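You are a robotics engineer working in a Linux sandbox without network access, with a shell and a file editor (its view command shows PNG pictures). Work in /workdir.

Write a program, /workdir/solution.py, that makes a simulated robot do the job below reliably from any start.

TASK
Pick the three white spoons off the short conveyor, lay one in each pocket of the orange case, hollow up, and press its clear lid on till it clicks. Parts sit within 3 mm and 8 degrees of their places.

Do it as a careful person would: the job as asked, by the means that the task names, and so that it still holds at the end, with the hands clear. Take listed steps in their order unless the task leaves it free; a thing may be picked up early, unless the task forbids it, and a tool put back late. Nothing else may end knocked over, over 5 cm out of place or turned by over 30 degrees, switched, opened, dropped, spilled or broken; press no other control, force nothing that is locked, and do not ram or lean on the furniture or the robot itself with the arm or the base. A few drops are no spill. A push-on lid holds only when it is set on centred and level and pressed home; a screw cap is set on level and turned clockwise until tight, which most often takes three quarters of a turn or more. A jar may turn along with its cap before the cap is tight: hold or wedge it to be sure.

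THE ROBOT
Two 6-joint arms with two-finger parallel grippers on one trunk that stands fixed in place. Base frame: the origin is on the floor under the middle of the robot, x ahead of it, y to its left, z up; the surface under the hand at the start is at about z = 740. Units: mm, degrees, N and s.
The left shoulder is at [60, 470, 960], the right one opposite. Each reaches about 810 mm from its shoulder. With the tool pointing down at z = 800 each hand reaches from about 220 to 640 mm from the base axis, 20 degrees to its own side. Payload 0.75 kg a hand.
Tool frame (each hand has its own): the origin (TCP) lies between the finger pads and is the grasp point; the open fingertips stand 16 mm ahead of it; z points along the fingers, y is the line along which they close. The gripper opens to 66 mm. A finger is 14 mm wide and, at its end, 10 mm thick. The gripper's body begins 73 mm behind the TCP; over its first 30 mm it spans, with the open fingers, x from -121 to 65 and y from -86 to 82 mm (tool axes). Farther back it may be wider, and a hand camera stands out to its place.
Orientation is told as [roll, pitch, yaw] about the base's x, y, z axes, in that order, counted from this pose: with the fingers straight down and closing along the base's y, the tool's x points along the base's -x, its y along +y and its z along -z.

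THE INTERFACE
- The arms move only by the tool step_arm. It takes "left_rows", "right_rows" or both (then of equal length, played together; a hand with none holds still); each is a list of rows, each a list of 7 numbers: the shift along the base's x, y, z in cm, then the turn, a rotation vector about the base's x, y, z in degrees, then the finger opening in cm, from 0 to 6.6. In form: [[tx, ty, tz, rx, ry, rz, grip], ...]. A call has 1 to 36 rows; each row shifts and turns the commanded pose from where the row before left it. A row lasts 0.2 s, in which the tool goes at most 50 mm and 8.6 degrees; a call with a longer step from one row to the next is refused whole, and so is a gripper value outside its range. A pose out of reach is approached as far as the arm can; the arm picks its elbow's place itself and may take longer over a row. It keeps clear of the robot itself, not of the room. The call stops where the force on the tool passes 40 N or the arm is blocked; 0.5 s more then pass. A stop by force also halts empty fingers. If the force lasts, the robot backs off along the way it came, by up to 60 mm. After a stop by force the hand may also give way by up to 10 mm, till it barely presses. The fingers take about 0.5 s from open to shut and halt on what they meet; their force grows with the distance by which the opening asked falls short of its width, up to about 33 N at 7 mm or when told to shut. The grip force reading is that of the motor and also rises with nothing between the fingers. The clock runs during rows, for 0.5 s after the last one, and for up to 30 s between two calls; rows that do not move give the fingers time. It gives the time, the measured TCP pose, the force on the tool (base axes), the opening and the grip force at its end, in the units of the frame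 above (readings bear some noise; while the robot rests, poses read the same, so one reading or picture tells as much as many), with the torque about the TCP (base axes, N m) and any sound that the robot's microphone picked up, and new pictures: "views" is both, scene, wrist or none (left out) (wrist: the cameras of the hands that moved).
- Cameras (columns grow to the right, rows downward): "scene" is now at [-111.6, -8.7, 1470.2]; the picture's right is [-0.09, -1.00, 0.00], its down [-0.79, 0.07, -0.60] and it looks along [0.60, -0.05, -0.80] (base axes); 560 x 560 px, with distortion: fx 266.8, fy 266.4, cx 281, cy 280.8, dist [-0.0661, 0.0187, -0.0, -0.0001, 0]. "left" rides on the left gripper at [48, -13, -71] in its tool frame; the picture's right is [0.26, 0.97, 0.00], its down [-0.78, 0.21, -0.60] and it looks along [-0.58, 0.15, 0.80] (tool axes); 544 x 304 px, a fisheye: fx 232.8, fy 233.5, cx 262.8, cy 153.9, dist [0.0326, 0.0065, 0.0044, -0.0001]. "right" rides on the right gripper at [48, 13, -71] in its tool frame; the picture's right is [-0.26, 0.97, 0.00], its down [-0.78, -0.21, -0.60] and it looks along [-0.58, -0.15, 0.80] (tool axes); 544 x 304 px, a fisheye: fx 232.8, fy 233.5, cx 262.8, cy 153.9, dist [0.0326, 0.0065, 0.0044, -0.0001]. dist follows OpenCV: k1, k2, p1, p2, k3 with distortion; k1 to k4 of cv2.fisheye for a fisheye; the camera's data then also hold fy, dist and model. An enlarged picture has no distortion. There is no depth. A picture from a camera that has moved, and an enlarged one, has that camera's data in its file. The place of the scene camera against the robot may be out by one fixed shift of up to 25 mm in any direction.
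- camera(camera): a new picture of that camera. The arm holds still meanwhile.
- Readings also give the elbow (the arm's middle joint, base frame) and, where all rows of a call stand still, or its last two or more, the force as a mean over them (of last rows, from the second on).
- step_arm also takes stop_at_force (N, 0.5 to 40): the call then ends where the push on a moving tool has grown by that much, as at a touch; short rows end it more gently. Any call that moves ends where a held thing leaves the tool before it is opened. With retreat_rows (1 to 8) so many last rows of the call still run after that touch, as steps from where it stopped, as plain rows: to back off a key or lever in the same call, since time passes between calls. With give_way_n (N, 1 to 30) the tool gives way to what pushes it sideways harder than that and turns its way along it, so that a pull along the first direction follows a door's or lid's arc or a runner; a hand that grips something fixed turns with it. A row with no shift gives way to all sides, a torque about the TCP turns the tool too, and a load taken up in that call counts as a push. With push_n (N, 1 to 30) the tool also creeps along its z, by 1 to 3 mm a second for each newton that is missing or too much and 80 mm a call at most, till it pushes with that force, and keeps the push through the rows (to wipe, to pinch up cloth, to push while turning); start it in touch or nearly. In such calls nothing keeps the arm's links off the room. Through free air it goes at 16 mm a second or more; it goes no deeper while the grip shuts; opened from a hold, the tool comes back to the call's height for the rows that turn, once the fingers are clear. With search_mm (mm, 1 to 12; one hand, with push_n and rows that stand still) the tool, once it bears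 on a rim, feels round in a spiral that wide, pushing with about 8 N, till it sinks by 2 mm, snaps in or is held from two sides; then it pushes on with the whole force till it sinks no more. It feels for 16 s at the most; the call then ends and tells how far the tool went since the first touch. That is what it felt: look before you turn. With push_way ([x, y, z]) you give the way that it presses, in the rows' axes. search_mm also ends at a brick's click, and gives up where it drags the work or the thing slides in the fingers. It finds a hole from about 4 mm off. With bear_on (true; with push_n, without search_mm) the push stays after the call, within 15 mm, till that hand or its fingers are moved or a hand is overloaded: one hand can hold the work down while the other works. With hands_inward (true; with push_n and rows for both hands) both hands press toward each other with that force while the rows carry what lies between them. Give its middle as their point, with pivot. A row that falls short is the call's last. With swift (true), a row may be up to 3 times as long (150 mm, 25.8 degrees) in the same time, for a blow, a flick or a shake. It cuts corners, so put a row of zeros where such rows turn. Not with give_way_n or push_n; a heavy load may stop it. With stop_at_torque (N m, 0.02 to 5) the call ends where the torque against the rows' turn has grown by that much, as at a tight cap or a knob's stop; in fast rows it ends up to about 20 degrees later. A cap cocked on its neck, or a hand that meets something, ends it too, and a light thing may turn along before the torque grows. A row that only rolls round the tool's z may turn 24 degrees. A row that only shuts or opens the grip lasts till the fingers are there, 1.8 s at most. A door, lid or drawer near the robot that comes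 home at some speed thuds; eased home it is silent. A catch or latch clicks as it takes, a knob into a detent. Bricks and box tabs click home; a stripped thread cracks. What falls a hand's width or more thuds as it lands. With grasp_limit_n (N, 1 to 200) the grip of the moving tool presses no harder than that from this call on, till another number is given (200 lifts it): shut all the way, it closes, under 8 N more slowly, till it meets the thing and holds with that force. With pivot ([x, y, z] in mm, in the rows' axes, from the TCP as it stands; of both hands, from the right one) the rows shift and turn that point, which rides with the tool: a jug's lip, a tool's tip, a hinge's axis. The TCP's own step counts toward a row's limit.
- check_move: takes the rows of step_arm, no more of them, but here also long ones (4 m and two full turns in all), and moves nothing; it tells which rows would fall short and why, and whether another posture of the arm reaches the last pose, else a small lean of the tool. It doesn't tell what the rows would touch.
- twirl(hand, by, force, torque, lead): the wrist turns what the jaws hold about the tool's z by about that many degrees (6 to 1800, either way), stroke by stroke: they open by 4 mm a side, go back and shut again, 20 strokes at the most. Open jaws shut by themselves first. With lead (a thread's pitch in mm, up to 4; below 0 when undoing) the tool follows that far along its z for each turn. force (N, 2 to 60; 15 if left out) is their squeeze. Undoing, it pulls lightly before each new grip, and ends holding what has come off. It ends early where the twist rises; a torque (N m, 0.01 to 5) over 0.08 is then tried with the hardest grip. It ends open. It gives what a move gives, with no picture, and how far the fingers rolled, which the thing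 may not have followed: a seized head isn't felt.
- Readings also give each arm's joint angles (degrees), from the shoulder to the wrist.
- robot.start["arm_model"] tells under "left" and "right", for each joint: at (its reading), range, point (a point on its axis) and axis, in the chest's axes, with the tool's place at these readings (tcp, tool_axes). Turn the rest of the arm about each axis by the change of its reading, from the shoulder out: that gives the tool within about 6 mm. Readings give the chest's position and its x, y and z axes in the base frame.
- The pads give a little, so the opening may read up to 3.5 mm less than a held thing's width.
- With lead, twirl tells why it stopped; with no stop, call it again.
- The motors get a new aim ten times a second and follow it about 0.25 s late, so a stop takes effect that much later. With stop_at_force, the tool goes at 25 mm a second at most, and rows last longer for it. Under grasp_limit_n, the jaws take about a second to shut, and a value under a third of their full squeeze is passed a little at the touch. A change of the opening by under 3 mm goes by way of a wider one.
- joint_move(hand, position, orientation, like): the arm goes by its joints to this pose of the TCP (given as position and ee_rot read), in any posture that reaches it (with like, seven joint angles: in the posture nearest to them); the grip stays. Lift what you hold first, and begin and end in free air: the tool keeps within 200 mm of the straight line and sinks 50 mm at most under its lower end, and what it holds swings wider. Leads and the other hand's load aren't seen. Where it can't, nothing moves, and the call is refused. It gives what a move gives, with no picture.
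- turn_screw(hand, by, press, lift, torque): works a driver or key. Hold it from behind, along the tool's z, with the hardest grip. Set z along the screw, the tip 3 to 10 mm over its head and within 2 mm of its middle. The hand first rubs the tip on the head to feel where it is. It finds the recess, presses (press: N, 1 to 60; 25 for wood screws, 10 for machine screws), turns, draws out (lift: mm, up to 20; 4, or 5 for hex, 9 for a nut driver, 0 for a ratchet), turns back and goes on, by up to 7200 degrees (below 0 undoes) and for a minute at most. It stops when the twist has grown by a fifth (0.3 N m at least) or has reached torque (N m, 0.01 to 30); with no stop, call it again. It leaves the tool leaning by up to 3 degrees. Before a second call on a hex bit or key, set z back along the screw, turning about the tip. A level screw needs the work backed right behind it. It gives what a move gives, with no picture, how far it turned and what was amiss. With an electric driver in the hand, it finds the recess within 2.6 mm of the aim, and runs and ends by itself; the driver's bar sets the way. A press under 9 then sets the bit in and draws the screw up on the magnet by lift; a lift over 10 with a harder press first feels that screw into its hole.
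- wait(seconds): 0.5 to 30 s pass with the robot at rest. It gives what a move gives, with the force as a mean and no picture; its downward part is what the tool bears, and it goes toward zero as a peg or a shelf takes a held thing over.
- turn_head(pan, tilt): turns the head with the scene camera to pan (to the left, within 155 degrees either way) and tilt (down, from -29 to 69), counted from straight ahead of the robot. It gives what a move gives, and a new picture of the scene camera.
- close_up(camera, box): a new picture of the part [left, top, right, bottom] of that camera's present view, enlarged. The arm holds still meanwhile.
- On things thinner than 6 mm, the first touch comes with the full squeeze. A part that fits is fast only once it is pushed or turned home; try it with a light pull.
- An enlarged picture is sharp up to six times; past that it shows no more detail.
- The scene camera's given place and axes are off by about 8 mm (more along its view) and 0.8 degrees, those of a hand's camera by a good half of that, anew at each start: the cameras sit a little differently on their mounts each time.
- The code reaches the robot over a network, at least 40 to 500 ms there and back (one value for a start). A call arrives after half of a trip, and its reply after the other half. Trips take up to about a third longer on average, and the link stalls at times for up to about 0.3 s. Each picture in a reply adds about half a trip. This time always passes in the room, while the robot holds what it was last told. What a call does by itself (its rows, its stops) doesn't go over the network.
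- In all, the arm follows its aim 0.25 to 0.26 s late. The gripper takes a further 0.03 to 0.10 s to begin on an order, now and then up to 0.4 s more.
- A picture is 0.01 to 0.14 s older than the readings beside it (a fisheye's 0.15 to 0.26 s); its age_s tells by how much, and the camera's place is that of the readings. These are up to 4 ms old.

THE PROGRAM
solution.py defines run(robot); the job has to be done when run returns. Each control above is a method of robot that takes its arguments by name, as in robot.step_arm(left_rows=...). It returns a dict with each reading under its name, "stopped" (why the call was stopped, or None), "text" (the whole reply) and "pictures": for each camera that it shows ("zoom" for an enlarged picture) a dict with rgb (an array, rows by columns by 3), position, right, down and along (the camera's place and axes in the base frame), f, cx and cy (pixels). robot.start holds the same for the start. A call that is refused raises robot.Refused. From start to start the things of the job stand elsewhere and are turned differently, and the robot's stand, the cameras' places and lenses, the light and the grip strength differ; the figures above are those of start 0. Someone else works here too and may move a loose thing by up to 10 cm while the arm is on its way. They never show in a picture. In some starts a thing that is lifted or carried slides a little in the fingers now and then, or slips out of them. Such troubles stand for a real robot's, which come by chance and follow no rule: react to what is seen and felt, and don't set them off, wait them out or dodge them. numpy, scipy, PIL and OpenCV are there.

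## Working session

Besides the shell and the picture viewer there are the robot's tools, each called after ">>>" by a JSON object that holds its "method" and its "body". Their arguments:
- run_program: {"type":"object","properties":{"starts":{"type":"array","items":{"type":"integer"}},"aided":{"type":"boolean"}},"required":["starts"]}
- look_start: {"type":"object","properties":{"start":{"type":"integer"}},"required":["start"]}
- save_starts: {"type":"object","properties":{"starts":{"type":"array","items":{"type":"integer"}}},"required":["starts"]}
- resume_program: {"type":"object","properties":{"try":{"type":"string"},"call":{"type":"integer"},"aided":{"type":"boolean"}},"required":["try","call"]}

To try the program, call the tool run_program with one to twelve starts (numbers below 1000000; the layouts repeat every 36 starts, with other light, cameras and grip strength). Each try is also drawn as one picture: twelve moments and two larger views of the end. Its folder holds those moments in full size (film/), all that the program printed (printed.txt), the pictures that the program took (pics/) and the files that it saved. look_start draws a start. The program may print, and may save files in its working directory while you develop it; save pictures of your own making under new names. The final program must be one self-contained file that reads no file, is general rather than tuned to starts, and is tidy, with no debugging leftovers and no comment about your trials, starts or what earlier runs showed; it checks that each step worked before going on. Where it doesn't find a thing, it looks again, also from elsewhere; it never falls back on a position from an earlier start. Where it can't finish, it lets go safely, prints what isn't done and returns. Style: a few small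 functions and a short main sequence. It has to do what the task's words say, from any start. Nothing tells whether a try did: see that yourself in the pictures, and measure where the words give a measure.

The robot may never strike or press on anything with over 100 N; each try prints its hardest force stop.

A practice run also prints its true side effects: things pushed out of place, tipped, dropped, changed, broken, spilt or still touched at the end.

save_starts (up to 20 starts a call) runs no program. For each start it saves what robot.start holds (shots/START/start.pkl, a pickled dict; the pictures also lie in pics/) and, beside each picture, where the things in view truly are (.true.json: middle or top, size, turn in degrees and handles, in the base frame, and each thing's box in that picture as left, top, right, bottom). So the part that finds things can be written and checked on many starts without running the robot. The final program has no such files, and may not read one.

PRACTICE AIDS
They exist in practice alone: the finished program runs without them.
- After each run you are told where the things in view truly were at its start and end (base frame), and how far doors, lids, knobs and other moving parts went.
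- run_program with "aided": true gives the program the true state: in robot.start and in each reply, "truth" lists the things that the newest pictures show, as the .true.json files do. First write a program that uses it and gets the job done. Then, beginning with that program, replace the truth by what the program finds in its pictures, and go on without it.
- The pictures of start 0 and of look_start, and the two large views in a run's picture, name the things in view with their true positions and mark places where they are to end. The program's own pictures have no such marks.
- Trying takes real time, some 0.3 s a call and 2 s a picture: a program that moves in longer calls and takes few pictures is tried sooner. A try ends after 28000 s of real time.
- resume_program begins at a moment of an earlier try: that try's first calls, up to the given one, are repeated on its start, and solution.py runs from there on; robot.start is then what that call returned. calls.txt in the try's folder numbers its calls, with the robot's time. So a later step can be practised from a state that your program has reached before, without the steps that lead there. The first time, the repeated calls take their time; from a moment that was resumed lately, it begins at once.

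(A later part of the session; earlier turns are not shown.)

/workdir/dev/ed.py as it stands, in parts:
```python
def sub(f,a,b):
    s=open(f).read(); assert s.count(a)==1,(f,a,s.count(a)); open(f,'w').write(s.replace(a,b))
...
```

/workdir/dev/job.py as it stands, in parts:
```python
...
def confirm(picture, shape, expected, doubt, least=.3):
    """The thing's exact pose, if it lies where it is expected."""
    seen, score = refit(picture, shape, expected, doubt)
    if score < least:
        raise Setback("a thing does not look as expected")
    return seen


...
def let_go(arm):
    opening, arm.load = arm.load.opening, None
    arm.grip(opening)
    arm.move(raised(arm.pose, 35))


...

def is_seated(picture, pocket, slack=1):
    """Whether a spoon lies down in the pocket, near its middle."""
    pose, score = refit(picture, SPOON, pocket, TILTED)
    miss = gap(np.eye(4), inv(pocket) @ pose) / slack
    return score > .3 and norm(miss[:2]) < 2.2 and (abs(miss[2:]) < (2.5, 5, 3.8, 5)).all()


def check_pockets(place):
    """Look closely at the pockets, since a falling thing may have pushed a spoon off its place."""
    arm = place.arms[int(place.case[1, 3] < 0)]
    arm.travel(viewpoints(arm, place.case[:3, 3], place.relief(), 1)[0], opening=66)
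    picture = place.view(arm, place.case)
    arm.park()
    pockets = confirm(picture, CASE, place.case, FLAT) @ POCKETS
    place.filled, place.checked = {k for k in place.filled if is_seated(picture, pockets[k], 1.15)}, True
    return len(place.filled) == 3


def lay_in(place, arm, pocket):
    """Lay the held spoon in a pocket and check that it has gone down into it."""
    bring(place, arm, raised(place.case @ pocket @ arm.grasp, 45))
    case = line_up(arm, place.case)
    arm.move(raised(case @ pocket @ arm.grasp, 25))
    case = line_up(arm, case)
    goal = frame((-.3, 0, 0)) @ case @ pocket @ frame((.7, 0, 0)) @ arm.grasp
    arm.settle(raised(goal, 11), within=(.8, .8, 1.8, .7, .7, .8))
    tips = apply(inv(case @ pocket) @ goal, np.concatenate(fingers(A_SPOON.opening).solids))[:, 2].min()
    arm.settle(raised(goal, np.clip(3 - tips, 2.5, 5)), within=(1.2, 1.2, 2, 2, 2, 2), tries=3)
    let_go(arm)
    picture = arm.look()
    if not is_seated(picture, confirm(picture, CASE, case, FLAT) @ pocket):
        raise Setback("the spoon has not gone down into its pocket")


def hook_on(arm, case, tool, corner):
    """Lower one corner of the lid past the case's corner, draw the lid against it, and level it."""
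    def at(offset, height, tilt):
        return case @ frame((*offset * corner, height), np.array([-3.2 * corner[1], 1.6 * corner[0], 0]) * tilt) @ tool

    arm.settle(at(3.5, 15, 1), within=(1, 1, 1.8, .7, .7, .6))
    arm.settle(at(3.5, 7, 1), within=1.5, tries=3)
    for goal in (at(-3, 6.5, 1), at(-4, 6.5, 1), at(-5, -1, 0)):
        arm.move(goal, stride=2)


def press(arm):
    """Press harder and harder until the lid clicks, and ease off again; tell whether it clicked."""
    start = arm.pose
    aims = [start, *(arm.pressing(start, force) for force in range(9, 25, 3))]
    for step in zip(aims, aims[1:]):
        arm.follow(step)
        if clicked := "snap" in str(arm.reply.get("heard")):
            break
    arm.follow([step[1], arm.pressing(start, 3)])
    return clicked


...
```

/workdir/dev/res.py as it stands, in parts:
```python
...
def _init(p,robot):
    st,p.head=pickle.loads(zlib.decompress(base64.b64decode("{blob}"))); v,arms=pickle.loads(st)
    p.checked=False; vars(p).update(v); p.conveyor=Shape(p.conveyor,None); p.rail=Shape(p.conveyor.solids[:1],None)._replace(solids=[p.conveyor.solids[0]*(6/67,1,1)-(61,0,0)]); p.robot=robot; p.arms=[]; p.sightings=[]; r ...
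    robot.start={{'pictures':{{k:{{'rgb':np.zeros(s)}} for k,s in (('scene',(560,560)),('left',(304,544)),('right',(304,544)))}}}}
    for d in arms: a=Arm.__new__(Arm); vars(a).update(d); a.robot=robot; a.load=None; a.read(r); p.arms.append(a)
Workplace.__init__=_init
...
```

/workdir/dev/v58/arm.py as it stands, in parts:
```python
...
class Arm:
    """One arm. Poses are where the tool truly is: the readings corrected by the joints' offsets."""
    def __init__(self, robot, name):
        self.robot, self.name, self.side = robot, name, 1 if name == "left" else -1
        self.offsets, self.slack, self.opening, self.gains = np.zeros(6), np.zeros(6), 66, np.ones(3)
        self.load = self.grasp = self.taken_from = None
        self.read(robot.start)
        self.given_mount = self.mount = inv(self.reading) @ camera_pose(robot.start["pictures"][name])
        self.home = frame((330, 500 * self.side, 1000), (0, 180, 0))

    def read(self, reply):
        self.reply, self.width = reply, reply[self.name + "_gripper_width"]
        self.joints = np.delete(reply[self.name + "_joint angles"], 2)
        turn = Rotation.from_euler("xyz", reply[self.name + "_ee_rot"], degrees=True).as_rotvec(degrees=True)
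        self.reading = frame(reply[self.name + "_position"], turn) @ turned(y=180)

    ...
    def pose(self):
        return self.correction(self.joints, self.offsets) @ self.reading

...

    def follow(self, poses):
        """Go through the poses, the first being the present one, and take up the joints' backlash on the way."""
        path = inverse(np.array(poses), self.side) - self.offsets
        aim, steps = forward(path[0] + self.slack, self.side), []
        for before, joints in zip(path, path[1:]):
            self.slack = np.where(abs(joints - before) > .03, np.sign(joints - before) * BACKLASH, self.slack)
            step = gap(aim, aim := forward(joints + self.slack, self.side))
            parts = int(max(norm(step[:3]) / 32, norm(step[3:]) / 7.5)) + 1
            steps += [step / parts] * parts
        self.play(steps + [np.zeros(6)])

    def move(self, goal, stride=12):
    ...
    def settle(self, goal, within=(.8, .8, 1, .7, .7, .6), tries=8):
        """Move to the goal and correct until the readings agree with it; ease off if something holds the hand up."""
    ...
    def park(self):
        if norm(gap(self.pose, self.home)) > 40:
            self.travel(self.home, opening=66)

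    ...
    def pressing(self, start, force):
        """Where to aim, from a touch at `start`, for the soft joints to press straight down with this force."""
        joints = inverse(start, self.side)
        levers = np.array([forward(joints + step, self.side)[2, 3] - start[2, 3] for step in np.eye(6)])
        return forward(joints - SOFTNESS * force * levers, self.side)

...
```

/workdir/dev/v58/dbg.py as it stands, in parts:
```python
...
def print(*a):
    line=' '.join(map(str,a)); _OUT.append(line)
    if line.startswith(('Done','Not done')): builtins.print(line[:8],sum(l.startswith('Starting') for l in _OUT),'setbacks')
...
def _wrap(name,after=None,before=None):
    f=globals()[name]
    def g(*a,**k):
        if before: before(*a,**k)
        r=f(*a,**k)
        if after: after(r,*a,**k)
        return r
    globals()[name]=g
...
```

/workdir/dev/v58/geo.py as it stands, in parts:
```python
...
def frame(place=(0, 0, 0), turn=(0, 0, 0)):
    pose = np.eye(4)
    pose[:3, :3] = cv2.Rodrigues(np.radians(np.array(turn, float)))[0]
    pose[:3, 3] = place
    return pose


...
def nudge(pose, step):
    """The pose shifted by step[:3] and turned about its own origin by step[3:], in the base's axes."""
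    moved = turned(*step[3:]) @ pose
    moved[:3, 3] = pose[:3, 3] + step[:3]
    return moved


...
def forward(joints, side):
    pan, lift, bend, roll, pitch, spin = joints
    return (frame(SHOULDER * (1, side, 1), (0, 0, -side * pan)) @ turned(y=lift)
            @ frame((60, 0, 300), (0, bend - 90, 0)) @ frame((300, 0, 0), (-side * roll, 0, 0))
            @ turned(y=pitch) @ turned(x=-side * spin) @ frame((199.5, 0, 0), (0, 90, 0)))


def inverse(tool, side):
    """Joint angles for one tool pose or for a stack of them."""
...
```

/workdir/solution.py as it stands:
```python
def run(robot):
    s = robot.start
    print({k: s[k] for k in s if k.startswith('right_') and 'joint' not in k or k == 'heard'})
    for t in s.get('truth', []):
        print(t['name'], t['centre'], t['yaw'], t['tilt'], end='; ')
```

```bash
cd /workdir && cat > dev/x7.py <<'EOF'

np.set_printoptions(suppress=True,precision=1,linewidth=200)
def show(arm,tag):
    r=arm.reply; tr=r.get('truth',[])
    print(tag,r.get('heard') or '',r[arm.name+'_position'],r[arm.name+'_ee_rot'],r[arm.name+'_ft_force'],r[arm.name+'_gripper_width'],*[f"{t['name'][:6]} {[int(v) for v in t['centre']]} {t.get('yaw')} t{t.get('tilt')}" for t in tr if t['name'] in('spoon case','long spoon','case lid')])
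def run(robot):
    arm=Arm.__new__(Arm); arm.robot,arm.name,arm.side=robot,'right',-1; arm.offsets=np.zeros(6); arm.opening=0; arm.read(robot.start); arm.load=THE_LID
    before=nudge(arm.pose,np.array([1,-1,7.5,1.6,-3.2,0])); arm.slack=np.sign(inverse(arm.pose,-1)-inverse(before,-1))*BACKLASH
    play=Arm.play
    def p(a,*b,**k): play(a,*b,**k); show(a,'')
    Arm.play=p; show(arm,'start'); print(press(arm)); let_go(arm)
EOF
cat dev/{geo,see,arm,world,job,x7}.py > solution.py
```

```text
(no output)
```

>>> {"method": "resume_program", "body": {"try": "058_start148", "call": 173, "aided": true}}

```text
start 148: the program ran to its end; ended at 437 s after 4 calls; force stops 0; side effects: none; picture: runs/060_start148/film.png
truly, at the start (base frame, mm): spoon case middle [307.0, 74.0, 750.0], turned -95.0 degrees; long spoon middle [426.0, 172.0, 814.0], turned -106.0 degrees; long spoon middle [436.0, -61.0, 814.0], turned 93.0 degrees; long spoon middle [403.0, -168.0, 814.0], turned -11.0 degrees; case lid middle [303.0, -222.0, 757.0], turned -103.0 degrees; long scorched spoon middle [450.0, -250.0, 814.0], turned -160.0 degrees; long scorched spoon middle [455.0, 45.0, 814.0], turned 38.0 degrees
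truly, at the end (base frame, mm): spoon case middle [297.0, 66.0, 750.0], turned -92.0 degrees; long spoon middle [299.0, 128.0, 758.0], turned -2.0 degrees; long spoon middle [297.0, 68.0, 758.0], turned -2.0 degrees; long spoon middle [294.0, 8.0, 758.0], turned -3.0 degrees; case lid middle [297.0, 66.0, 771.0], turned -92.0 degrees; long scorched spoon middle [455.0, 45.0, 814.0], turned 38.0 degrees; door lever middle [622.0, 612.0, 1021.0], turned to -0.0 degrees (shut 0.0, open 40.0); long scorched spoon middle [450.0, -250.0, 814.0], turned -160.0 degrees
truly, parts that move: door lever turns from 0 (shut) to 40 (open) degrees: -0 at the start, -0 to -0 on the way, -0 at the end
start  [293.5, 73.5, 785.7] [-2.0, -9.1, 86.6] [-2.9, -5.2, 5.5] 15.5 spoon  [296, 71, 750] -92.0 t0 long s [297, 132, 758] -2.0 t0 long s [296, 73, 758] -2.0 t0 long s [293, 12, 758] -3.0 t0 case l [296, 71, 772] -92.0 t0
 snap [293.1, 73.6, 784.1] [-2.0, -9.7, 86.6] [4.1, 14.3, 16.0] 15.5 spoon  [296, 71, 750] -92.0 t0 long s [297, 132, 758] -2.0 t0 long s [296, 72, 758] -2.0 t0 long s [293, 12, 758] -3.0 t0 case l [296, 71, 771] -92.0 t0
  [293.0, 72.5, 784.3] [-2.0, -9.5, 86.6] [0.3, 3.3, 1.4] 15.5 spoon  [296, 70, 750] -92.0 t0 long s [297, 131, 758] -2.0 t0 long s [296, 71, 758] -2.0 t0 long s [293, 11, 758] -3.0 t0 case l [296, 70, 771] -92.0 t0
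True
  [293.4, 71.4, 783.9] [-1.9, -9.2, 86.6] [0.8, 7.3, 3.4] 34.2 spoon  [298, 69, 750] -92.0 t0 long s [299, 130, 758] -2.0 t0 long s [297, 71, 758] -2.0 t0 long s [294, 10, 758] -3.0 t0 case l [298, 69, 771] -92.0 t0
  [294.1, 62.5, 799.3] [-1.2, -6.6, 86.1] [0.1, -0.7, -3.7] 34.2 spoon  [297, 66, 750] -92.0 t0 long s [299, 128, 758] -2.0 t0 long s [297, 68, 758] -2.0 t0 long s [294, 8, 758] -3.0 t0 case l [297, 66, 771] -92.0 t0
```

```bash
cd /workdir && cat > dev/x8.py <<'EOF'

def run(robot):
    arm=Arm.__new__(Arm); arm.robot,arm.name,arm.side=robot,'right',-1; arm.offsets=np.zeros(6); arm.opening=0; arm.read(robot.start); arm.load=THE_LID
    arm.slack=np.sign(inverse(arm.pose,-1)-inverse(arm.pressing(arm.pose,9),-1))*BACKLASH; arm.home = frame((330, -500, 1000), (0, 180, 0))
    play=Arm.play
    def p(a,*b,**k): play(a,*b,**k); show(a,'')
    Arm.play=p; show(arm,'start'); let_go(arm); arm.park()
EOF
cat dev/{geo,see,arm,world,job,x7,x8}.py > solution.py
```

```text
(no output)
```

>>> {"method": "resume_program", "body": {"try": "058_start148", "call": 176, "aided": true}}

```text
start 148: the program ran to its end; ended at 446 s after 4 calls; force stops 0; side effects: none; picture: runs/061_start148/film.png
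truly, at the start (base frame, mm): spoon case middle [307.0, 74.0, 750.0], turned -95.0 degrees; long spoon middle [426.0, 172.0, 814.0], turned -106.0 degrees; long spoon middle [436.0, -61.0, 814.0], turned 93.0 degrees; long spoon middle [403.0, -168.0, 814.0], turned -11.0 degrees; case lid middle [303.0, -222.0, 757.0], turned -103.0 degrees; long scorched spoon middle [450.0, -250.0, 814.0], turned -160.0 degrees; long scorched spoon middle [455.0, 45.0, 814.0], turned 38.0 degrees
truly, at the end (base frame, mm): spoon case middle [299.0, 68.0, 750.0], turned -92.0 degrees; long spoon middle [300.0, 129.0, 758.0], turned -2.0 degrees; long spoon middle [298.0, 70.0, 758.0], turned -2.0 degrees; long spoon middle [297.0, 9.0, 758.0], turned -3.0 degrees; case lid middle [299.0, 68.0, 771.0], turned -92.0 degrees; door lever middle [622.0, 612.0, 1021.0], turned to -0.0 degrees (shut 0.0, open 40.0); long scorched spoon middle [450.0, -250.0, 814.0], turned -160.0 degrees
truly, parts that move: door lever turns from 0 (shut) to 40 (open) degrees: -0 at the start, -0 to -0 on the way, -0 at the end
start  [293.0, 71.1, 784.0] [-1.8, -8.8, 86.5] [-3.4, -1.7, 1.9] 34.0 spoon  [299, 69, 750] -92.0 t0 long s [300, 130, 758] -2.0 t0 long s [298, 71, 758] -2.0 t0 long s [297, 10, 758] -2.0 t0 case l [299, 69, 771] -92.0 t0
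  [293.3, 70.8, 784.0] [-1.8, -8.8, 86.5] [-3.2, -2.7, 1.8] 34.0 spoon  [299, 69, 750] -92.0 t0 long s [300, 130, 758] -2.0 t0 long s [298, 71, 758] -2.0 t0 long s [297, 10, 758] -2.0 t0 case l [299, 69, 771] -92.0 t0
  [295.4, 63.9, 801.6] [-1.4, -7.0, 86.3] [-0.7, -1.1, -5.5] 34.1 spoon  [299, 68, 750] -92.0 t0 long s [300, 129, 758] -2.0 t0 long s [298, 70, 758] -2.0 t0 long s [297, 9, 758] -3.0 t0 case l [299, 68, 771] -92.0 t0
  [296.9, 66.0, 871.5] [-1.4, -6.9, 86.2] [-0.7, -0.9, -4.6] 34.1 spoon  [299, 68, 750] -92.0 t0 long s [300, 129, 758] -2.0 t0 long s [298, 70, 758] -2.0 t0 long s [297, 9, 758] -3.0 t0 case l [299, 68, 771] -92.0 t0
  [336.5, -495.4, 1018.5] [-0.7, -1.8, 0.0] [6.1, -0.4, 1.3] 66.0 spoon  [299, 68, 750] -92.0 t0 long s [300, 129, 758] -2.0 t0 long s [298, 70, 758] -2.0 t0 long s [297, 9, 758] -3.0 t0 case l [299, 68, 771] -92.0 t0
```

```bash
cd /workdir/dev && python3 - <<'EOF'
from ed import *
sub('arm.py','''        self.offsets, self.slack, self.opening, self.gains = np.zeros(6), np.zeros(6), 66, np.ones(3)
''','''        self.offsets, self.slack, self.lead = np.zeros((3, 6))
        self.opening, self.gains = 66, np.ones(3)
''')
sub('arm.py','def follow(self, poses):','def follow(self, poses, backlash=BACKLASH):')
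sub('arm.py','np.sign(joints - before) * BACKLASH','np.sign(joints - before) * backlash')
sub('arm.py','''        self.play(steps + [np.zeros(6)])
''','''        expected = self.joints + path[-1] - path[0]
        self.play(steps + [np.zeros(6)])
        self.lead = self.lead + expected - self.joints

    def relax(self):
        """Take back what the aim has run ahead of the joints, so that the arm stays put when it lets go."""
        ahead = self.joints + self.offsets + np.linspace(self.lead, 0, 5)
        self.follow([forward(joints, self.side) for joints in ahead], 0)
''')
sub('job.py','''    arm.settle(at(3.5, 7, 1), within=1.5, tries=3)
''','''    arm.lead = np.zeros(6)
    arm.settle(at(3.5, 7, 1), within=1.5, tries=3)
''')
sub('job.py','''    arm.follow([step[1], arm.pressing(start, 3)])
''','''    arm.relax()
''')
sub('res.py',"a.robot=robot;","a.robot=robot; a.lead=np.zeros(6);")
open('x9.py','w').write('''

def show(arm):
    r=arm.reply; tr=r.get('truth',[]); c=_tp('spoon case'); C=frame(c['centre'],(0,0,c['yaw']))
    sp=sorted([(inv(C)@frame(t['centre']))[:2,3] for t in tr if t['name']=='long spoon'],key=lambda e:e[0]); l=_tp('case lid')
    builtins.print(len(LOG)-1,r.get('heard') or '',arm.pose[:3,3],'F',r[arm.name+'_ft_force'],'w',r[arm.name+'_gripper_width'],'lead',arm.lead.round(1),'case',c['centre'],c['tilt'],'lid',l['centre'][2],l['tilt'],*[e-(60*round(e[0]/60),0) for e in sp])
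_play=Arm.play; ON=[0]
def _p(a,*b,**k):
    _play(a,*b,**k)
    if ON[0]: show(a)
Arm.play=_p
_wrap('hook_on',None,lambda *a:ON.__setitem__(0,1))
_wrap('press_on',lambda *a:sys.exit())
import sys
''')
EOF
cd ..; grep -n "^survey" runs/044_start100/dbg.txt runs/056_start88/dbg.txt runs/037_start57/dbg.txt | cut -c1-170; sed -i "s/_wrap('press_on',lambda \*a:sys.exit())//" dev/x9.py
```

```text
runs/044_start100/dbg.txt:2:survey 43 102.8 case (341.0 97.2 740.0 y-63.9 r0.1 p0.0) lid (338.3 -170.3 740.0 y59.1 r-0.0 p-0.0) [(485, -115, 810, 68), (483, -4, 811, -148
runs/044_start100/dbg.txt:6:survey 58 154.6 case (327.3 89.4 740.1 y-70.6 r0.2 p0.1) lid (338.3 -170.2 740.0 y59.1 r-0.0 p-0.0) [(485, -115, 810, 68), (483, -4, 811, -148
runs/044_start100/dbg.txt:20:survey 83 215.7 case (327.2 89.4 740.1 y-70.6 r0.2 p0.1) lid (338.3 -170.3 740.0 y59.0 r-0.0 p-0.0) [(485, -115, 810, 68), (483, -4, 811, -14
runs/044_start100/dbg.txt:34:survey 111 291.6 case (327.2 89.4 740.1 y-70.6 r0.2 p0.1) lid (338.3 -170.2 740.0 y59.1 r-0.0 p-0.0) [(483, -4, 811, -148)] {0, 2} tilts []
runs/044_start100/dbg.txt:40:survey 130 360.1 case (327.2 89.4 740.1 y-70.6 r0.2 p0.1) lid (338.3 -170.3 740.0 y59.0 r-0.0 p-0.0) [(445, 9, 810, -91)] {0, 2} tilts []
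runs/044_start100/dbg.txt:54:survey 153 421.5 case (327.2 89.3 740.1 y-70.6 r0.2 p0.1) lid (338.3 -170.3 740.0 y59.0 r-0.0 p-0.0) [] {0, 1, 2} tilts []
runs/044_start100/dbg.txt:60:survey 173 478.7 case (327.2 89.4 740.1 y-70.6 r0.2 p0.1) lid (316.4 -167.3 740.0 y90.4 r-0.0 p-0.0) [] {0, 1, 2} tilts []
runs/044_start100/dbg.txt:75:survey 203 554.1 case (311.2 93.1 739.8 y110.5 r0.3 p0.1) lid (310.9 90.7 754.8 y110.4 r0.3 p0.1) [] {0, 1, 2} tilts []
runs/056_start88/dbg.txt:2:survey 42 108.5 case (353.5 79.8 740.1 y-91.1 r0.1 p0.1) lid (356.5 -155.3 740.0 y68.6 r-0.0 p-0.0) [(501, 136, 810, -26), (510, -66, 809, -53)
runs/056_start88/dbg.txt:16:survey 66 178.5 case (353.5 79.8 740.1 y-91.2 r0.1 p0.1) lid (356.5 -155.3 740.0 y68.6 r-0.0 p-0.0) [(510, -66, 809, -53), (519, -170, 810, 38
runs/056_start88/dbg.txt:30:survey 90 243.5 case (353.5 79.8 740.1 y-91.2 r0.1 p0.1) lid (356.5 -155.3 740.0 y68.5 r-0.0 p-0.0) [(510, -66, 809, -53)] {0, 2} tilts []
runs/056_start88/dbg.txt:34:survey 101 287.7 case (353.5 79.8 740.1 y-91.2 r0.1 p0.1) lid (356.5 -155.3 740.0 y68.5 r-0.0 p-0.0) [(507, -50, 810, -37)] {0, 2} tilts []
runs/056_start88/dbg.txt:49:survey 127 353.7 case (353.5 79.8 740.1 y-91.2 r0.1 p0.1) lid (356.5 -155.3 740.0 y68.6 r-0.0 p-0.0) [(354, 79, 757, -3)] {0, 2} true [355.0, 
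runs/056_start88/dbg.txt:63:survey 157 433.8 case (353.5 79.9 740.1 y-91.2 r0.1 p0.1) lid (356.5 -155.3 740.0 y68.6 r-0.0 p-0.0) [] {0, 1, 2} tilts []
runs/056_start88/dbg.txt:71:survey 173 485.8 case (353.5 79.9 740.1 y-91.2 r0.1 p0.1) lid (325.1 -156.2 740.0 y68.3 r-0.0 p-0.0) [] {0, 1, 2} tilts []
runs/056_start88/dbg.txt:86:survey 201 562.6 case (347.2 84.4 739.8 y-91.1 r-0.3 p0.0) lid (346.0 84.7 754.8 y-91.0 r-0.3 p0.0) [] {0, 1, 2} tilts []
runs/037_start57/dbg.txt:2:survey 42 102.4 case (404.0 71.8 740.1 y-91.4 r0.1 p-0.0) lid (386.9 -157.5 740.0 y98.4 r-0.0 p-0.0) [(529, -163, 810, 47), (531, 189, 810, 47)
runs/037_start57/dbg.txt:16:survey 70 175.7 case (404.0 71.7 740.1 y-91.4 r0.1 p-0.0) lid (387.1 -157.5 740.0 y97.4 r-0.0 p-0.0) [(529, -163, 810, 47), (534, -64, 810, 95
runs/037_start57/dbg.txt:30:survey 98 246.7 case (403.8 71.8 740.1 y-91.4 r0.1 p-0.0) lid (387.0 -157.5 740.0 y98.4 r-0.0 p-0.0) [(534, -64, 810, 94)] {0, 2} tilts []
runs/037_start57/dbg.txt:39:survey 119 296.4 case (403.8 71.8 740.1 y-91.5 r0.1 p-0.0) lid (387.0 -157.5 740.0 y97.8 r-0.0 p-0.0) [(537, -63, 810, 93)] {0, 2} tilts []
runs/037_start57/dbg.txt:47:survey 134 347.8 case (403.8 71.7 740.1 y-91.5 r0.1 p-0.0) lid (387.1 -157.5 740.0 y97.5 r-0.0 p-0.0) [(535, -63, 810, 94)] {0, 2} tilts []
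runs/037_start57/dbg.txt:61:survey 161 426.5 case (403.8 71.8 740.1 y-91.5 r0.1 p-0.0) lid (387.0 -157.4 740.0 y98.4 r-0.0 p-0.0) [] {0, 1, 2} tilts []
runs/037_start57/dbg.txt:76:survey 187 496.8 case False lid False [] {0, 1, 2} tilts []
```

```bash
cd /workdir && python3 dev/res.py 044_start100 173 x9
```

```text
(no output)
```

>>> {"method": "resume_program", "body": {"try": "044_start100", "call": 173, "aided": true}}

```text
start 100: the program ran to its end; ended at 787 s after 113 calls; force stops 0; side effects: none; picture: runs/062_start100/film.png
truly, at the start (base frame, mm): spoon case middle [349.0, 99.0, 750.0], turned -64.0 degrees; long spoon middle [462.0, 232.0, 814.0], turned -116.0 degrees; long spoon middle [497.0, -3.0, 814.0], turned -147.0 degrees; long spoon middle [497.0, -117.0, 814.0], turned 67.0 degrees; case lid middle [347.0, -172.0, 757.0], turned -121.0 degrees; long scorched spoon middle [500.0, -200.0, 814.0], turned -160.0 degrees; long scorched spoon middle [505.0, 95.0, 814.0], turned 38.0 degrees
truly, at the end (base frame, mm): spoon case middle [326.0, 96.0, 750.0], turned -71.0 degrees; long spoon middle [306.0, 152.0, 758.0], turned 19.0 degrees; long spoon middle [328.0, 95.0, 758.0], turned 19.0 degrees; long spoon middle [347.0, 39.0, 758.0], turned 19.0 degrees; case lid middle [326.0, 96.0, 771.0], turned 109.0 degrees; door lever middle [672.0, 661.0, 1021.0], turned to -0.0 degrees (shut 0.0, open 40.0); long scorched spoon middle [500.0, -200.0, 814.0], turned -160.0 degrees
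truly, parts that move: door lever turns from 0 (shut) to 40 (open) degrees: -0 at the start, -0 to -0 on the way, -0 at the end
100  [332.3  86.  806.8] F [-7.8, -11.6, 1.0] w 15.3 lead [ 0.2 -5.9  8.9  1.4 -7.2 -2.1] case [333.0, 94.0, 750.0] 0 lid 786.0 3 [ 0.5 -0.7] [1.6 1.6] [0.7 1.3]
101  [333.5  88.3 800.8] F [-3.9, -3.3, 2.0] w 15.3 lead [0. 0. 0. 0. 0. 0.] case [333.0, 94.0, 750.0] 0 lid 780.0 3 [ 0.5 -0.7] [1.6 1.6] [0.7 1.3]
102  [332.4  87.  798.5] F [-7.5, -10.7, 1.8] w 15.3 lead [ 0.1  0.1  0.2  0.1  0.2 -0. ] case [333.0, 94.0, 750.0] 0 lid 778.0 3 [ 0.5 -0.7] [1.6 1.6] [0.7 1.3]
103  [328.1  90.  796.7] F [9.4, 13.2, -4.3] w 15.3 lead [ 0.  -0.3  0.6 -0.1 -0.2 -0.1] case [333.0, 94.0, 750.0] 0 lid 776.0 3 [ 0.5 -0.7] [1.6 1.6] [0.7 1.3]
104  [324.5  90.7 797. ] F [10.1, 13.7, -3.6] w 15.3 lead [ 0.4 -0.5  1.  -0.1 -0.2  0.2] case [331.0, 95.0, 750.0] 0 lid 776.0 3 [ 0.5 -0.7] [1.3 0.6] [0.4 0.4]
105  [319.8  92.5 793. ] F [9.9, 12.8, -2.6] w 15.3 lead [ 0.6 -0.7  0.9 -0.1 -0.1  0.2] case [328.0, 97.0, 750.0] 0 lid 773.0 0 [ 0.5 -0.7] [1.3 0.6] [0.7 1.3]
106 snap [319.3  91.3 791.4] F [-0.8, -4.0, 11.9] w 15.3 lead [ 0.7 -0.5  0.8 -0.3 -0.1  0.3] case [327.0, 96.0, 750.0] 0 lid 771.0 0 [ 0.5 -0.7] [1.6 1.6] [0.7 1.3]
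107  [318.6  90.4 792.1] F [-7.6, -11.2, -1.9] w 15.3 lead [ 0.7  1.8  0.9 -0.7  0.7  0.2] case [326.0, 96.0, 751.0] 0 lid 772.0 0 [ 0.5 -0.7] [1.6 1.6] [0.7 1.3]
108  [319.   92.1 793. ] F [-4.0, -6.8, -0.1] w 34.1 lead [-0.  -0.1  0.3 -0.  -0.6  0. ] case [326.0, 96.0, 750.0] 0 lid 771.0 0 [ 0.5 -0.7] [1.6 1.6] [0.7 1.3]
109  [319.5  92.7 824. ] F [-0.3, -0.6, -3.7] w 34.1 lead [-0.  -0.1  0.3 -0.  -0.6  0. ] case [326.0, 96.0, 750.0] 0 lid 771.0 0 [ 0.5 -0.7] [1.6 1.6] [0.7 1.3]
110  [320.5  94.7 871.8] F [-0.5, -1.5, -3.2] w 34.1 lead [-0.  -0.9  1.2  0.1 -0.9 -0.2] case [326.0, 96.0, 750.0] 0 lid 771.0 0 [ 0.5 -0.7] [1.6 1.6] [0.7 1.3]
111  [ 331.2 -495.5 1020.3] F [6.4, -0.6, 1.6] w 65.8 lead [-0.  -1.7  2.6  0.1 -1.5 -0.4] case [326.0, 96.0, 750.0] 0 lid 771.0 0 [ 0.5 -0.7] [1.6 1.6] [0.7 1.3]
Done: th 0 setbacks
```

```bash
cd /workdir; cut -c1-200 runs/062*/dbg.txt
```

```text
survey 4 481.7 case (327.0 89.4 740.1 y-71.0 r0.2 p0.0) lid (316.9 -166.2 740.0 y90.5 r-0.0 p-0.0) [(303, 146, 757, 17), (324, 88, 757, 19)] {2} true [312.0, 148.0, 760.0] y17.0 t9 true [334.0, 90.0, 
plan 4 spoon left cost -0.4 from (302.7 145.5 756.9 y16.6 r0.0 p0.0) lean -0 roll 0 to (307.5 146.1 754.0 y19.0 r-0.0 p0.2) 0
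    6 long spoon (303.3 146.9 756.7 y17.1 r0.0 p0.0) d [ 0.6  1.4 -0.2  0.5] 0.87 true [312.0, 148.0, 760.0] y17.0 t9
    8 long spoon (303.4 147.2 756.2 y17.3 r0.1 p-8.4) d [ 0.1  0.3 -0.6  0.1] 0.93 true [312.0, 148.0, 760.0] y17.0 t9
      settle 11 3 [ 0.  -0.   0.1  0.   0.1  0.1] [-3.6, 5.5, 1.8]
    gripped 12 32.7 7.7
    15 held long spoon [-0.2  0.1  1.2  0.2  3.8  1.5] 0.94 true [315.0, 146.0, 803.0] y18.0 t4
    15 spoon case (326.8 89.9 739.2 y-70.9 r0.2 p0.0) d [-0.3  0.6 -0.9  0.1] 0.64 true [335.0, 91.0, 750.0] y-71.0 t0
    17 held long spoon [ 0.1 -0.  -0.2 -0.1  0.3 -0.1] 0.94 true [318.0, 146.0, 785.0] y19.0 t1
    17 spoon case (326.8 89.6 738.9 y-70.9 r0.2 p0.0) d [ 0.  -0.3 -0.2 -0. ] 0.67 true [335.0, 91.0, 750.0] y-71.0 t0
      settle 19 2 [-0.6 -0.7 -0.3  0.2  0.   0.1] [4.2, -3.8, -4.4]
      settle 20 1 [-1.1  0.3  0.1 -0.1 -0.3 -0.1] [0.8, -1.0, 2.5]
    23 spoon case (327.1 89.6 739.5 y-70.8 r0.2 p0.0) d [ 0.3 -0.   0.5  0.1] 0.68 true [335.0, 91.0, 750.0] y-71.0 t0
    seated 23 True [-1.   0.6  0.9 -0.5  0.4 -0.1] 0.64 126 (array([-0.4,  0.4,  0. ]), 758.0, 0)
survey 28 535.8 case (327.0 89.4 740.1 y-71.0 r0.2 p0.1) lid (316.9 -166.3 740.0 y90.5 r-0.0 p-0.0) [(324, 88, 757, 19)] {0, 2} true [334.0, 90.0, 760.0] y20.0 t8 tilts [((334.0, 90.0, 760.0), 8), ((3
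plan 28 spoon left cost -0.3 from (323.7 88.4 756.7 y19.0 r0.0 p0.0) lean -0 roll 0 to (327.0 89.4 754.1 y19.0 r-0.1 p0.2) 0
    30 long spoon (325.0 89.3 756.9 y20.2 r0.0 p0.0) d [1.3 0.9 0.3 1.2] 0.74 true [334.0, 90.0, 760.0] y20.0 t8
    32 long spoon (324.1 89.0 756.1 y20.1 r0.3 p-6.0) d [-0.9 -0.2 -0.8 -0.2] 0.89 true [334.0, 90.0, 760.0] y20.0 t8
      settle 33 1 [ 0.4  0.   0.8 -0.1  0.   0. ] [0.9, -1.9, 2.1]
    gripped 34 32.9 8.9
    37 held long spoon [-1.1 -0.   0.1 -0.1 -7.2 -0.6] 0.79 true [336.0, 90.0, 803.0] y20.0 t9
    37 spoon case (326.6 89.8 739.3 y-70.8 r0.2 p0.1) d [-0.5  0.3 -0.8  0.2] 0.73 true [335.0, 91.0, 750.0] y-71.0 t0
    39 held long spoon [ 0.   0.   0.  -0.3 -0.4 -0.1] 0.82 true [337.0, 89.0, 788.0] y19.0 t1
    39 spoon case (326.4 90.3 739.0 y-70.8 r0.2 p0.1) d [-0.2  0.5 -0.2 -0. ] 0.65 true [335.0, 91.0, 750.0] y-71.0 t0
      settle 40 1 [-0.1  0.3 -0.1 -0.4 -0.1 -0.1] [2.3, -1.1, 2.5]
      settle 42 2 [-0.1 -0.3 -1.3  0.2  0.   0. ] [-3.2, 6.4, 2.3]
    45 spoon case (326.5 89.8 739.8 y-70.8 r0.2 p0.1) d [ 0.1 -0.5  0.7  0. ] 0.74 true [335.0, 91.0, 750.0] y-71.0 t0
    seated 45 True [ 1.   0.1  0.6 -0.6  0.   0.3] 0.78 128 (array([ 0.9, -0.3,  1. ]), 758.0, 0)
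survey 50 598.9 case (327.0 89.8 740.1 y-71.0 r0.2 p0.1) lid (317.0 -166.3 740.0 y90.5 r-0.0 p-0.0) [] {0, 1, 2} tilts [((358.0, 36.0, 758.0), 2)]
    53 spoon case (326.2 90.4 739.7 y-70.7 r0.2 p0.1) d [-0.8  0.6 -0.4  0.3] 0.80 true [335.0, 91.0, 750.0] y-71.0 t0
    seated 53 True [-1.2  0.6  0.3  1.5 -0.6 -0.1] 0.60 204 (array([-1.3,  0.7,  0. ]), 758.0, 0)
    seated 53 True [ 0.3  0.1  0.3 -0.8  0.2  0.4] 0.69 203 (array([ 0.9, -0.3,  1. ]), 758.0, 0)
    seated 53 False [ 3.3  1.1  0.1 -0.9  0.2  6.6] 0.86 218 (array([3.8, 0.5, 7. ]), 758.0, 2)
survey 56 638.6 case (326.9 89.8 740.1 y-70.9 r0.1 p0.1) lid (316.9 -166.3 740.0 y90.5 r-0.0 p-0.0) [(347, 36, 757, 24)] {0, 1} true [358.0, 36.0, 758.0] y26.0 t2 tilts [((358.0, 36.0, 758.0), 2)]
plan 56 spoon left cost -0.0 from (346.8 35.6 756.8 y24.4 r0.0 p0.0) lean 10 roll 0 to (346.5 33.1 754.2 y19.1 r-0.1 p0.1) 0
    58 long spoon (349.2 35.4 755.9 y25.7 r0.0 p0.0) d [ 2.4 -0.3 -0.9  1.3] 0.79 true [358.0, 36.0, 758.0] y26.0 t2
    60 long spoon (349.2 35.5 754.2 y25.8 r1.9 p2.2) d [ 0.1  0.2 -1.6  0.1] 0.81 true [358.0, 36.0, 758.0] y26.0 t2
      settle 65 5 [ 1.1 -0.3  2.6 -0.3  0.   0.1] [-0.7, 2.2, 3.0]
    gripped 66 32.8 8.5
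    69 held long spoon [-2.5 -0.7  2.9 -1.3  2.   6. ] 0.81 true [356.0, 32.0, 802.0] y13.0 t1
    69 spoon case (324.4 92.6 739.0 y-70.6 r0.2 p0.1) d [-2.5  2.7 -1.1  0.3] 0.67 true [333.0, 94.0, 750.0] y-71.0 t0
    71 held long spoon [-0.1  0.   0.2 -0.5 -0.9  0.2] 0.80 true [351.0, 38.0, 784.0] y18.0 t2
    71 spoon case (324.0 92.8 739.0 y-70.6 r0.2 p0.1) d [-0.4  0.2 -0.   0. ] 0.60 true [333.0, 94.0, 750.0] y-71.0 t0
      settle 75 4 [-0.  -0.7  0.9  0.1 -0.1  0.1] [-0.7, 1.2, -3.1]
      settle 78 3 [ 0.4 -0.  -1.3  0.1 -0.2 -0.3] [-1.0, 2.1, -2.9]
    81 spoon case (324.5 92.9 739.5 y-70.7 r0.2 p0.1) d [ 0.5  0.1  0.5 -0.1] 0.58 true [333.0, 94.0, 750.0] y-71.0 t0
    seated 81 True [ 0.8 -0.6  0.4 -1.9  0.3 -0.4] 0.80 132 (array([ 1.3, -0.7,  0. ]), 758.0, 0)
survey 86 710.5 case (325.1 92.9 740.1 y-70.8 r0.1 p0.1) lid (316.9 -166.3 740.0 y90.5 r-0.0 p-0.0) [] {0, 1, 2} tilts []
plan 86 lid right cost 0.8 from (316.9 -166.3 740.0 y90.5 r-0.0 p-0.0) lean 20 roll 0 to (325.1 92.9 755.1 y-70.8 r0.1 p0.1) 0
    88 case lid (316.8 -170.8 739.7 y90.1 r0.0 p0.0) d [-0.2 -4.5 -0.3 -0.4] 0.86 true [325.0, -168.0, 757.0] y-90.0 t0
    90 case lid (317.1 -171.3 739.0 y89.9 r0.2 p-0.0) d [ 0.3 -0.5 -0.7 -0.2] 0.90 true [325.0, -168.0, 757.0] y-90.0 t0
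      settle 91 1 [ 0.4  0.7  0.9  0.2 -0.2  0.1] [0.6, 0.7, 2.5]
    gripped 92 15.3 32.6
    97 held case lid [-2.   0.   2.7  0.   0.  -0. ] 0.91 true [347.0, 57.0, 880.0] y109.0 t1
    97 spoon case (323.5 93.4 737.4 y-70.8 r0.1 p0.1) d [-1.7  0.6 -2.7  0.1] 0.74 true [333.0, 94.0, 750.0] y-71.0 t0
    99 held case lid [-0.  -0.1  0.1 -0.  -0.  -0. ] 0.92 true [330.0, 92.0, 832.0] y110.0 t0
    99 spoon case (323.9 92.6 738.4 y-70.8 r0.1 p0.1) d [ 0.4 -0.8  0.9 -0.1] 0.77 true [333.0, 94.0, 750.0] y-71.0 t0
      settle 100 1 [-0.4 -1.  -0.2 -0.3 -0.  -0.1] [-7.8, -11.6, 1.0]
      settle 102 2 [-0.3  0.1 -0.4 -0.1  0.2 -0. ] [-7.5, -10.7, 1.8]
    hooked 105 [1. 1.] [-5.1  3.   0.8  0.3  0.2 -0.1] [9.9, 12.8, -2.6] true [328.0, 97.0, 750.0] y-71.0 t0 lid [-1.  0. 23.] 0.0 t0
  # 106 773.5  snap
    pressed 107 True [[9.9, 12.8, -2.6], [-0.8, -4.0, 11.9]] [-7.6, -11.2, -1.9] true [326.0, 96.0, 751.0] y-71.0 t0 lid [ 0.  0. 21.] 0.0 t0
survey 113 786.3 case (317.9 93.3 739.9 y109.1 r0.3 p-0.0) lid (317.3 94.5 754.9 y107.2 r0.3 p-0.0) [] {0, 1, 2} tilts []
Done: the three white spoons are in the case and its lid has clicked on.
```

```bash
cd /workdir/dev && python3 - <<'EOF'
from ed import *
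sub('job.py','def is_seated(picture, pocket, slack=1):','def is_seated(picture, pocket, within):')
sub('job.py','''    miss = gap(np.eye(4), inv(pocket) @ pose) / slack
    return score > .3 and norm(miss[:2]) < 2.2 and (abs(miss[2:]) < (2.5, 5, 3.8, 5)).all()''','''    miss = gap(np.eye(4), inv(pocket) @ pose)
    return score > .3 and norm(miss[:2]) < within and (abs(miss[2:]) < (2.5, 5, 3.8, 5)).all()''')
sub('job.py','is_seated(picture, pockets[k], 1.15)','is_seated(picture, pockets[k], 2.4)')
sub('job.py','''confirm(picture, CASE, case, FLAT) @ pocket):''','''confirm(picture, CASE, case, FLAT) @ pocket, 2.2 if place.setbacks else 1.85):''')
sub('job.py','frame((.7, 0, 0))','frame((.35, 0, 0))')
sub('job.py','''"""Press harder and harder until the lid clicks, and ease off again; tell whether it clicked."""''','''"""Press harder and harder until the lid clicks, then relax; tell whether it clicked."""''')
EOF
cd .. && bash dev/build.sh final && grep -n "def press" -A14 dev/job.py | head -50 && awk 'length>120' solution.py
```

```text
1129 solution.py
242:def press(arm):
243-    """Press harder and harder until the lid clicks, then relax; tell whether it clicked."""
244-    start = arm.pose
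245-    aims = [start, *(arm.pressing(start, force) for force in range(9, 25, 3))]
246-    for step in zip(aims, aims[1:]):
247-        arm.follow(step)
248-        if clicked := "snap" in str(arm.reply.get("heard")):
249-            break
250-    arm.relax()
251-    return clicked
252-
253-
254:def press_on(place, arm, seat):
255-    """Set the held lid on the case, by one corner after another until it sinks onto its seat, and press it home."""
256-    case, planned = place.case, arm.grasp
257-    bring(place, arm, case @ seat @ planned)
258-    for corner in np.array([(1, 1), (-1, -1), (-1, 1), (1, -1)]) * np.sign(case[0, 1]):
259-        arm.travel(overlook(case @ seat @ arm.grasp, THE_LID.carry_height), THE_LID.carry_height)
260-        case = line_up(arm, case)
261-        arm.move(raised(case @ seat @ arm.grasp, 62))
262-        case = line_up(arm, case)
263-        if distance(arm.grasp, planned) > 6:
264-            raise Setback("the lid has slid in the fingers")
265-        hook_on(arm, case, seat @ arm.grasp, corner)
266-        if gap(case @ seat @ arm.grasp, arm.pose)[2] < 5.5 and press(arm):
267-            return let_go(arm)
268-    raise Setback("the lid does not click")
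```

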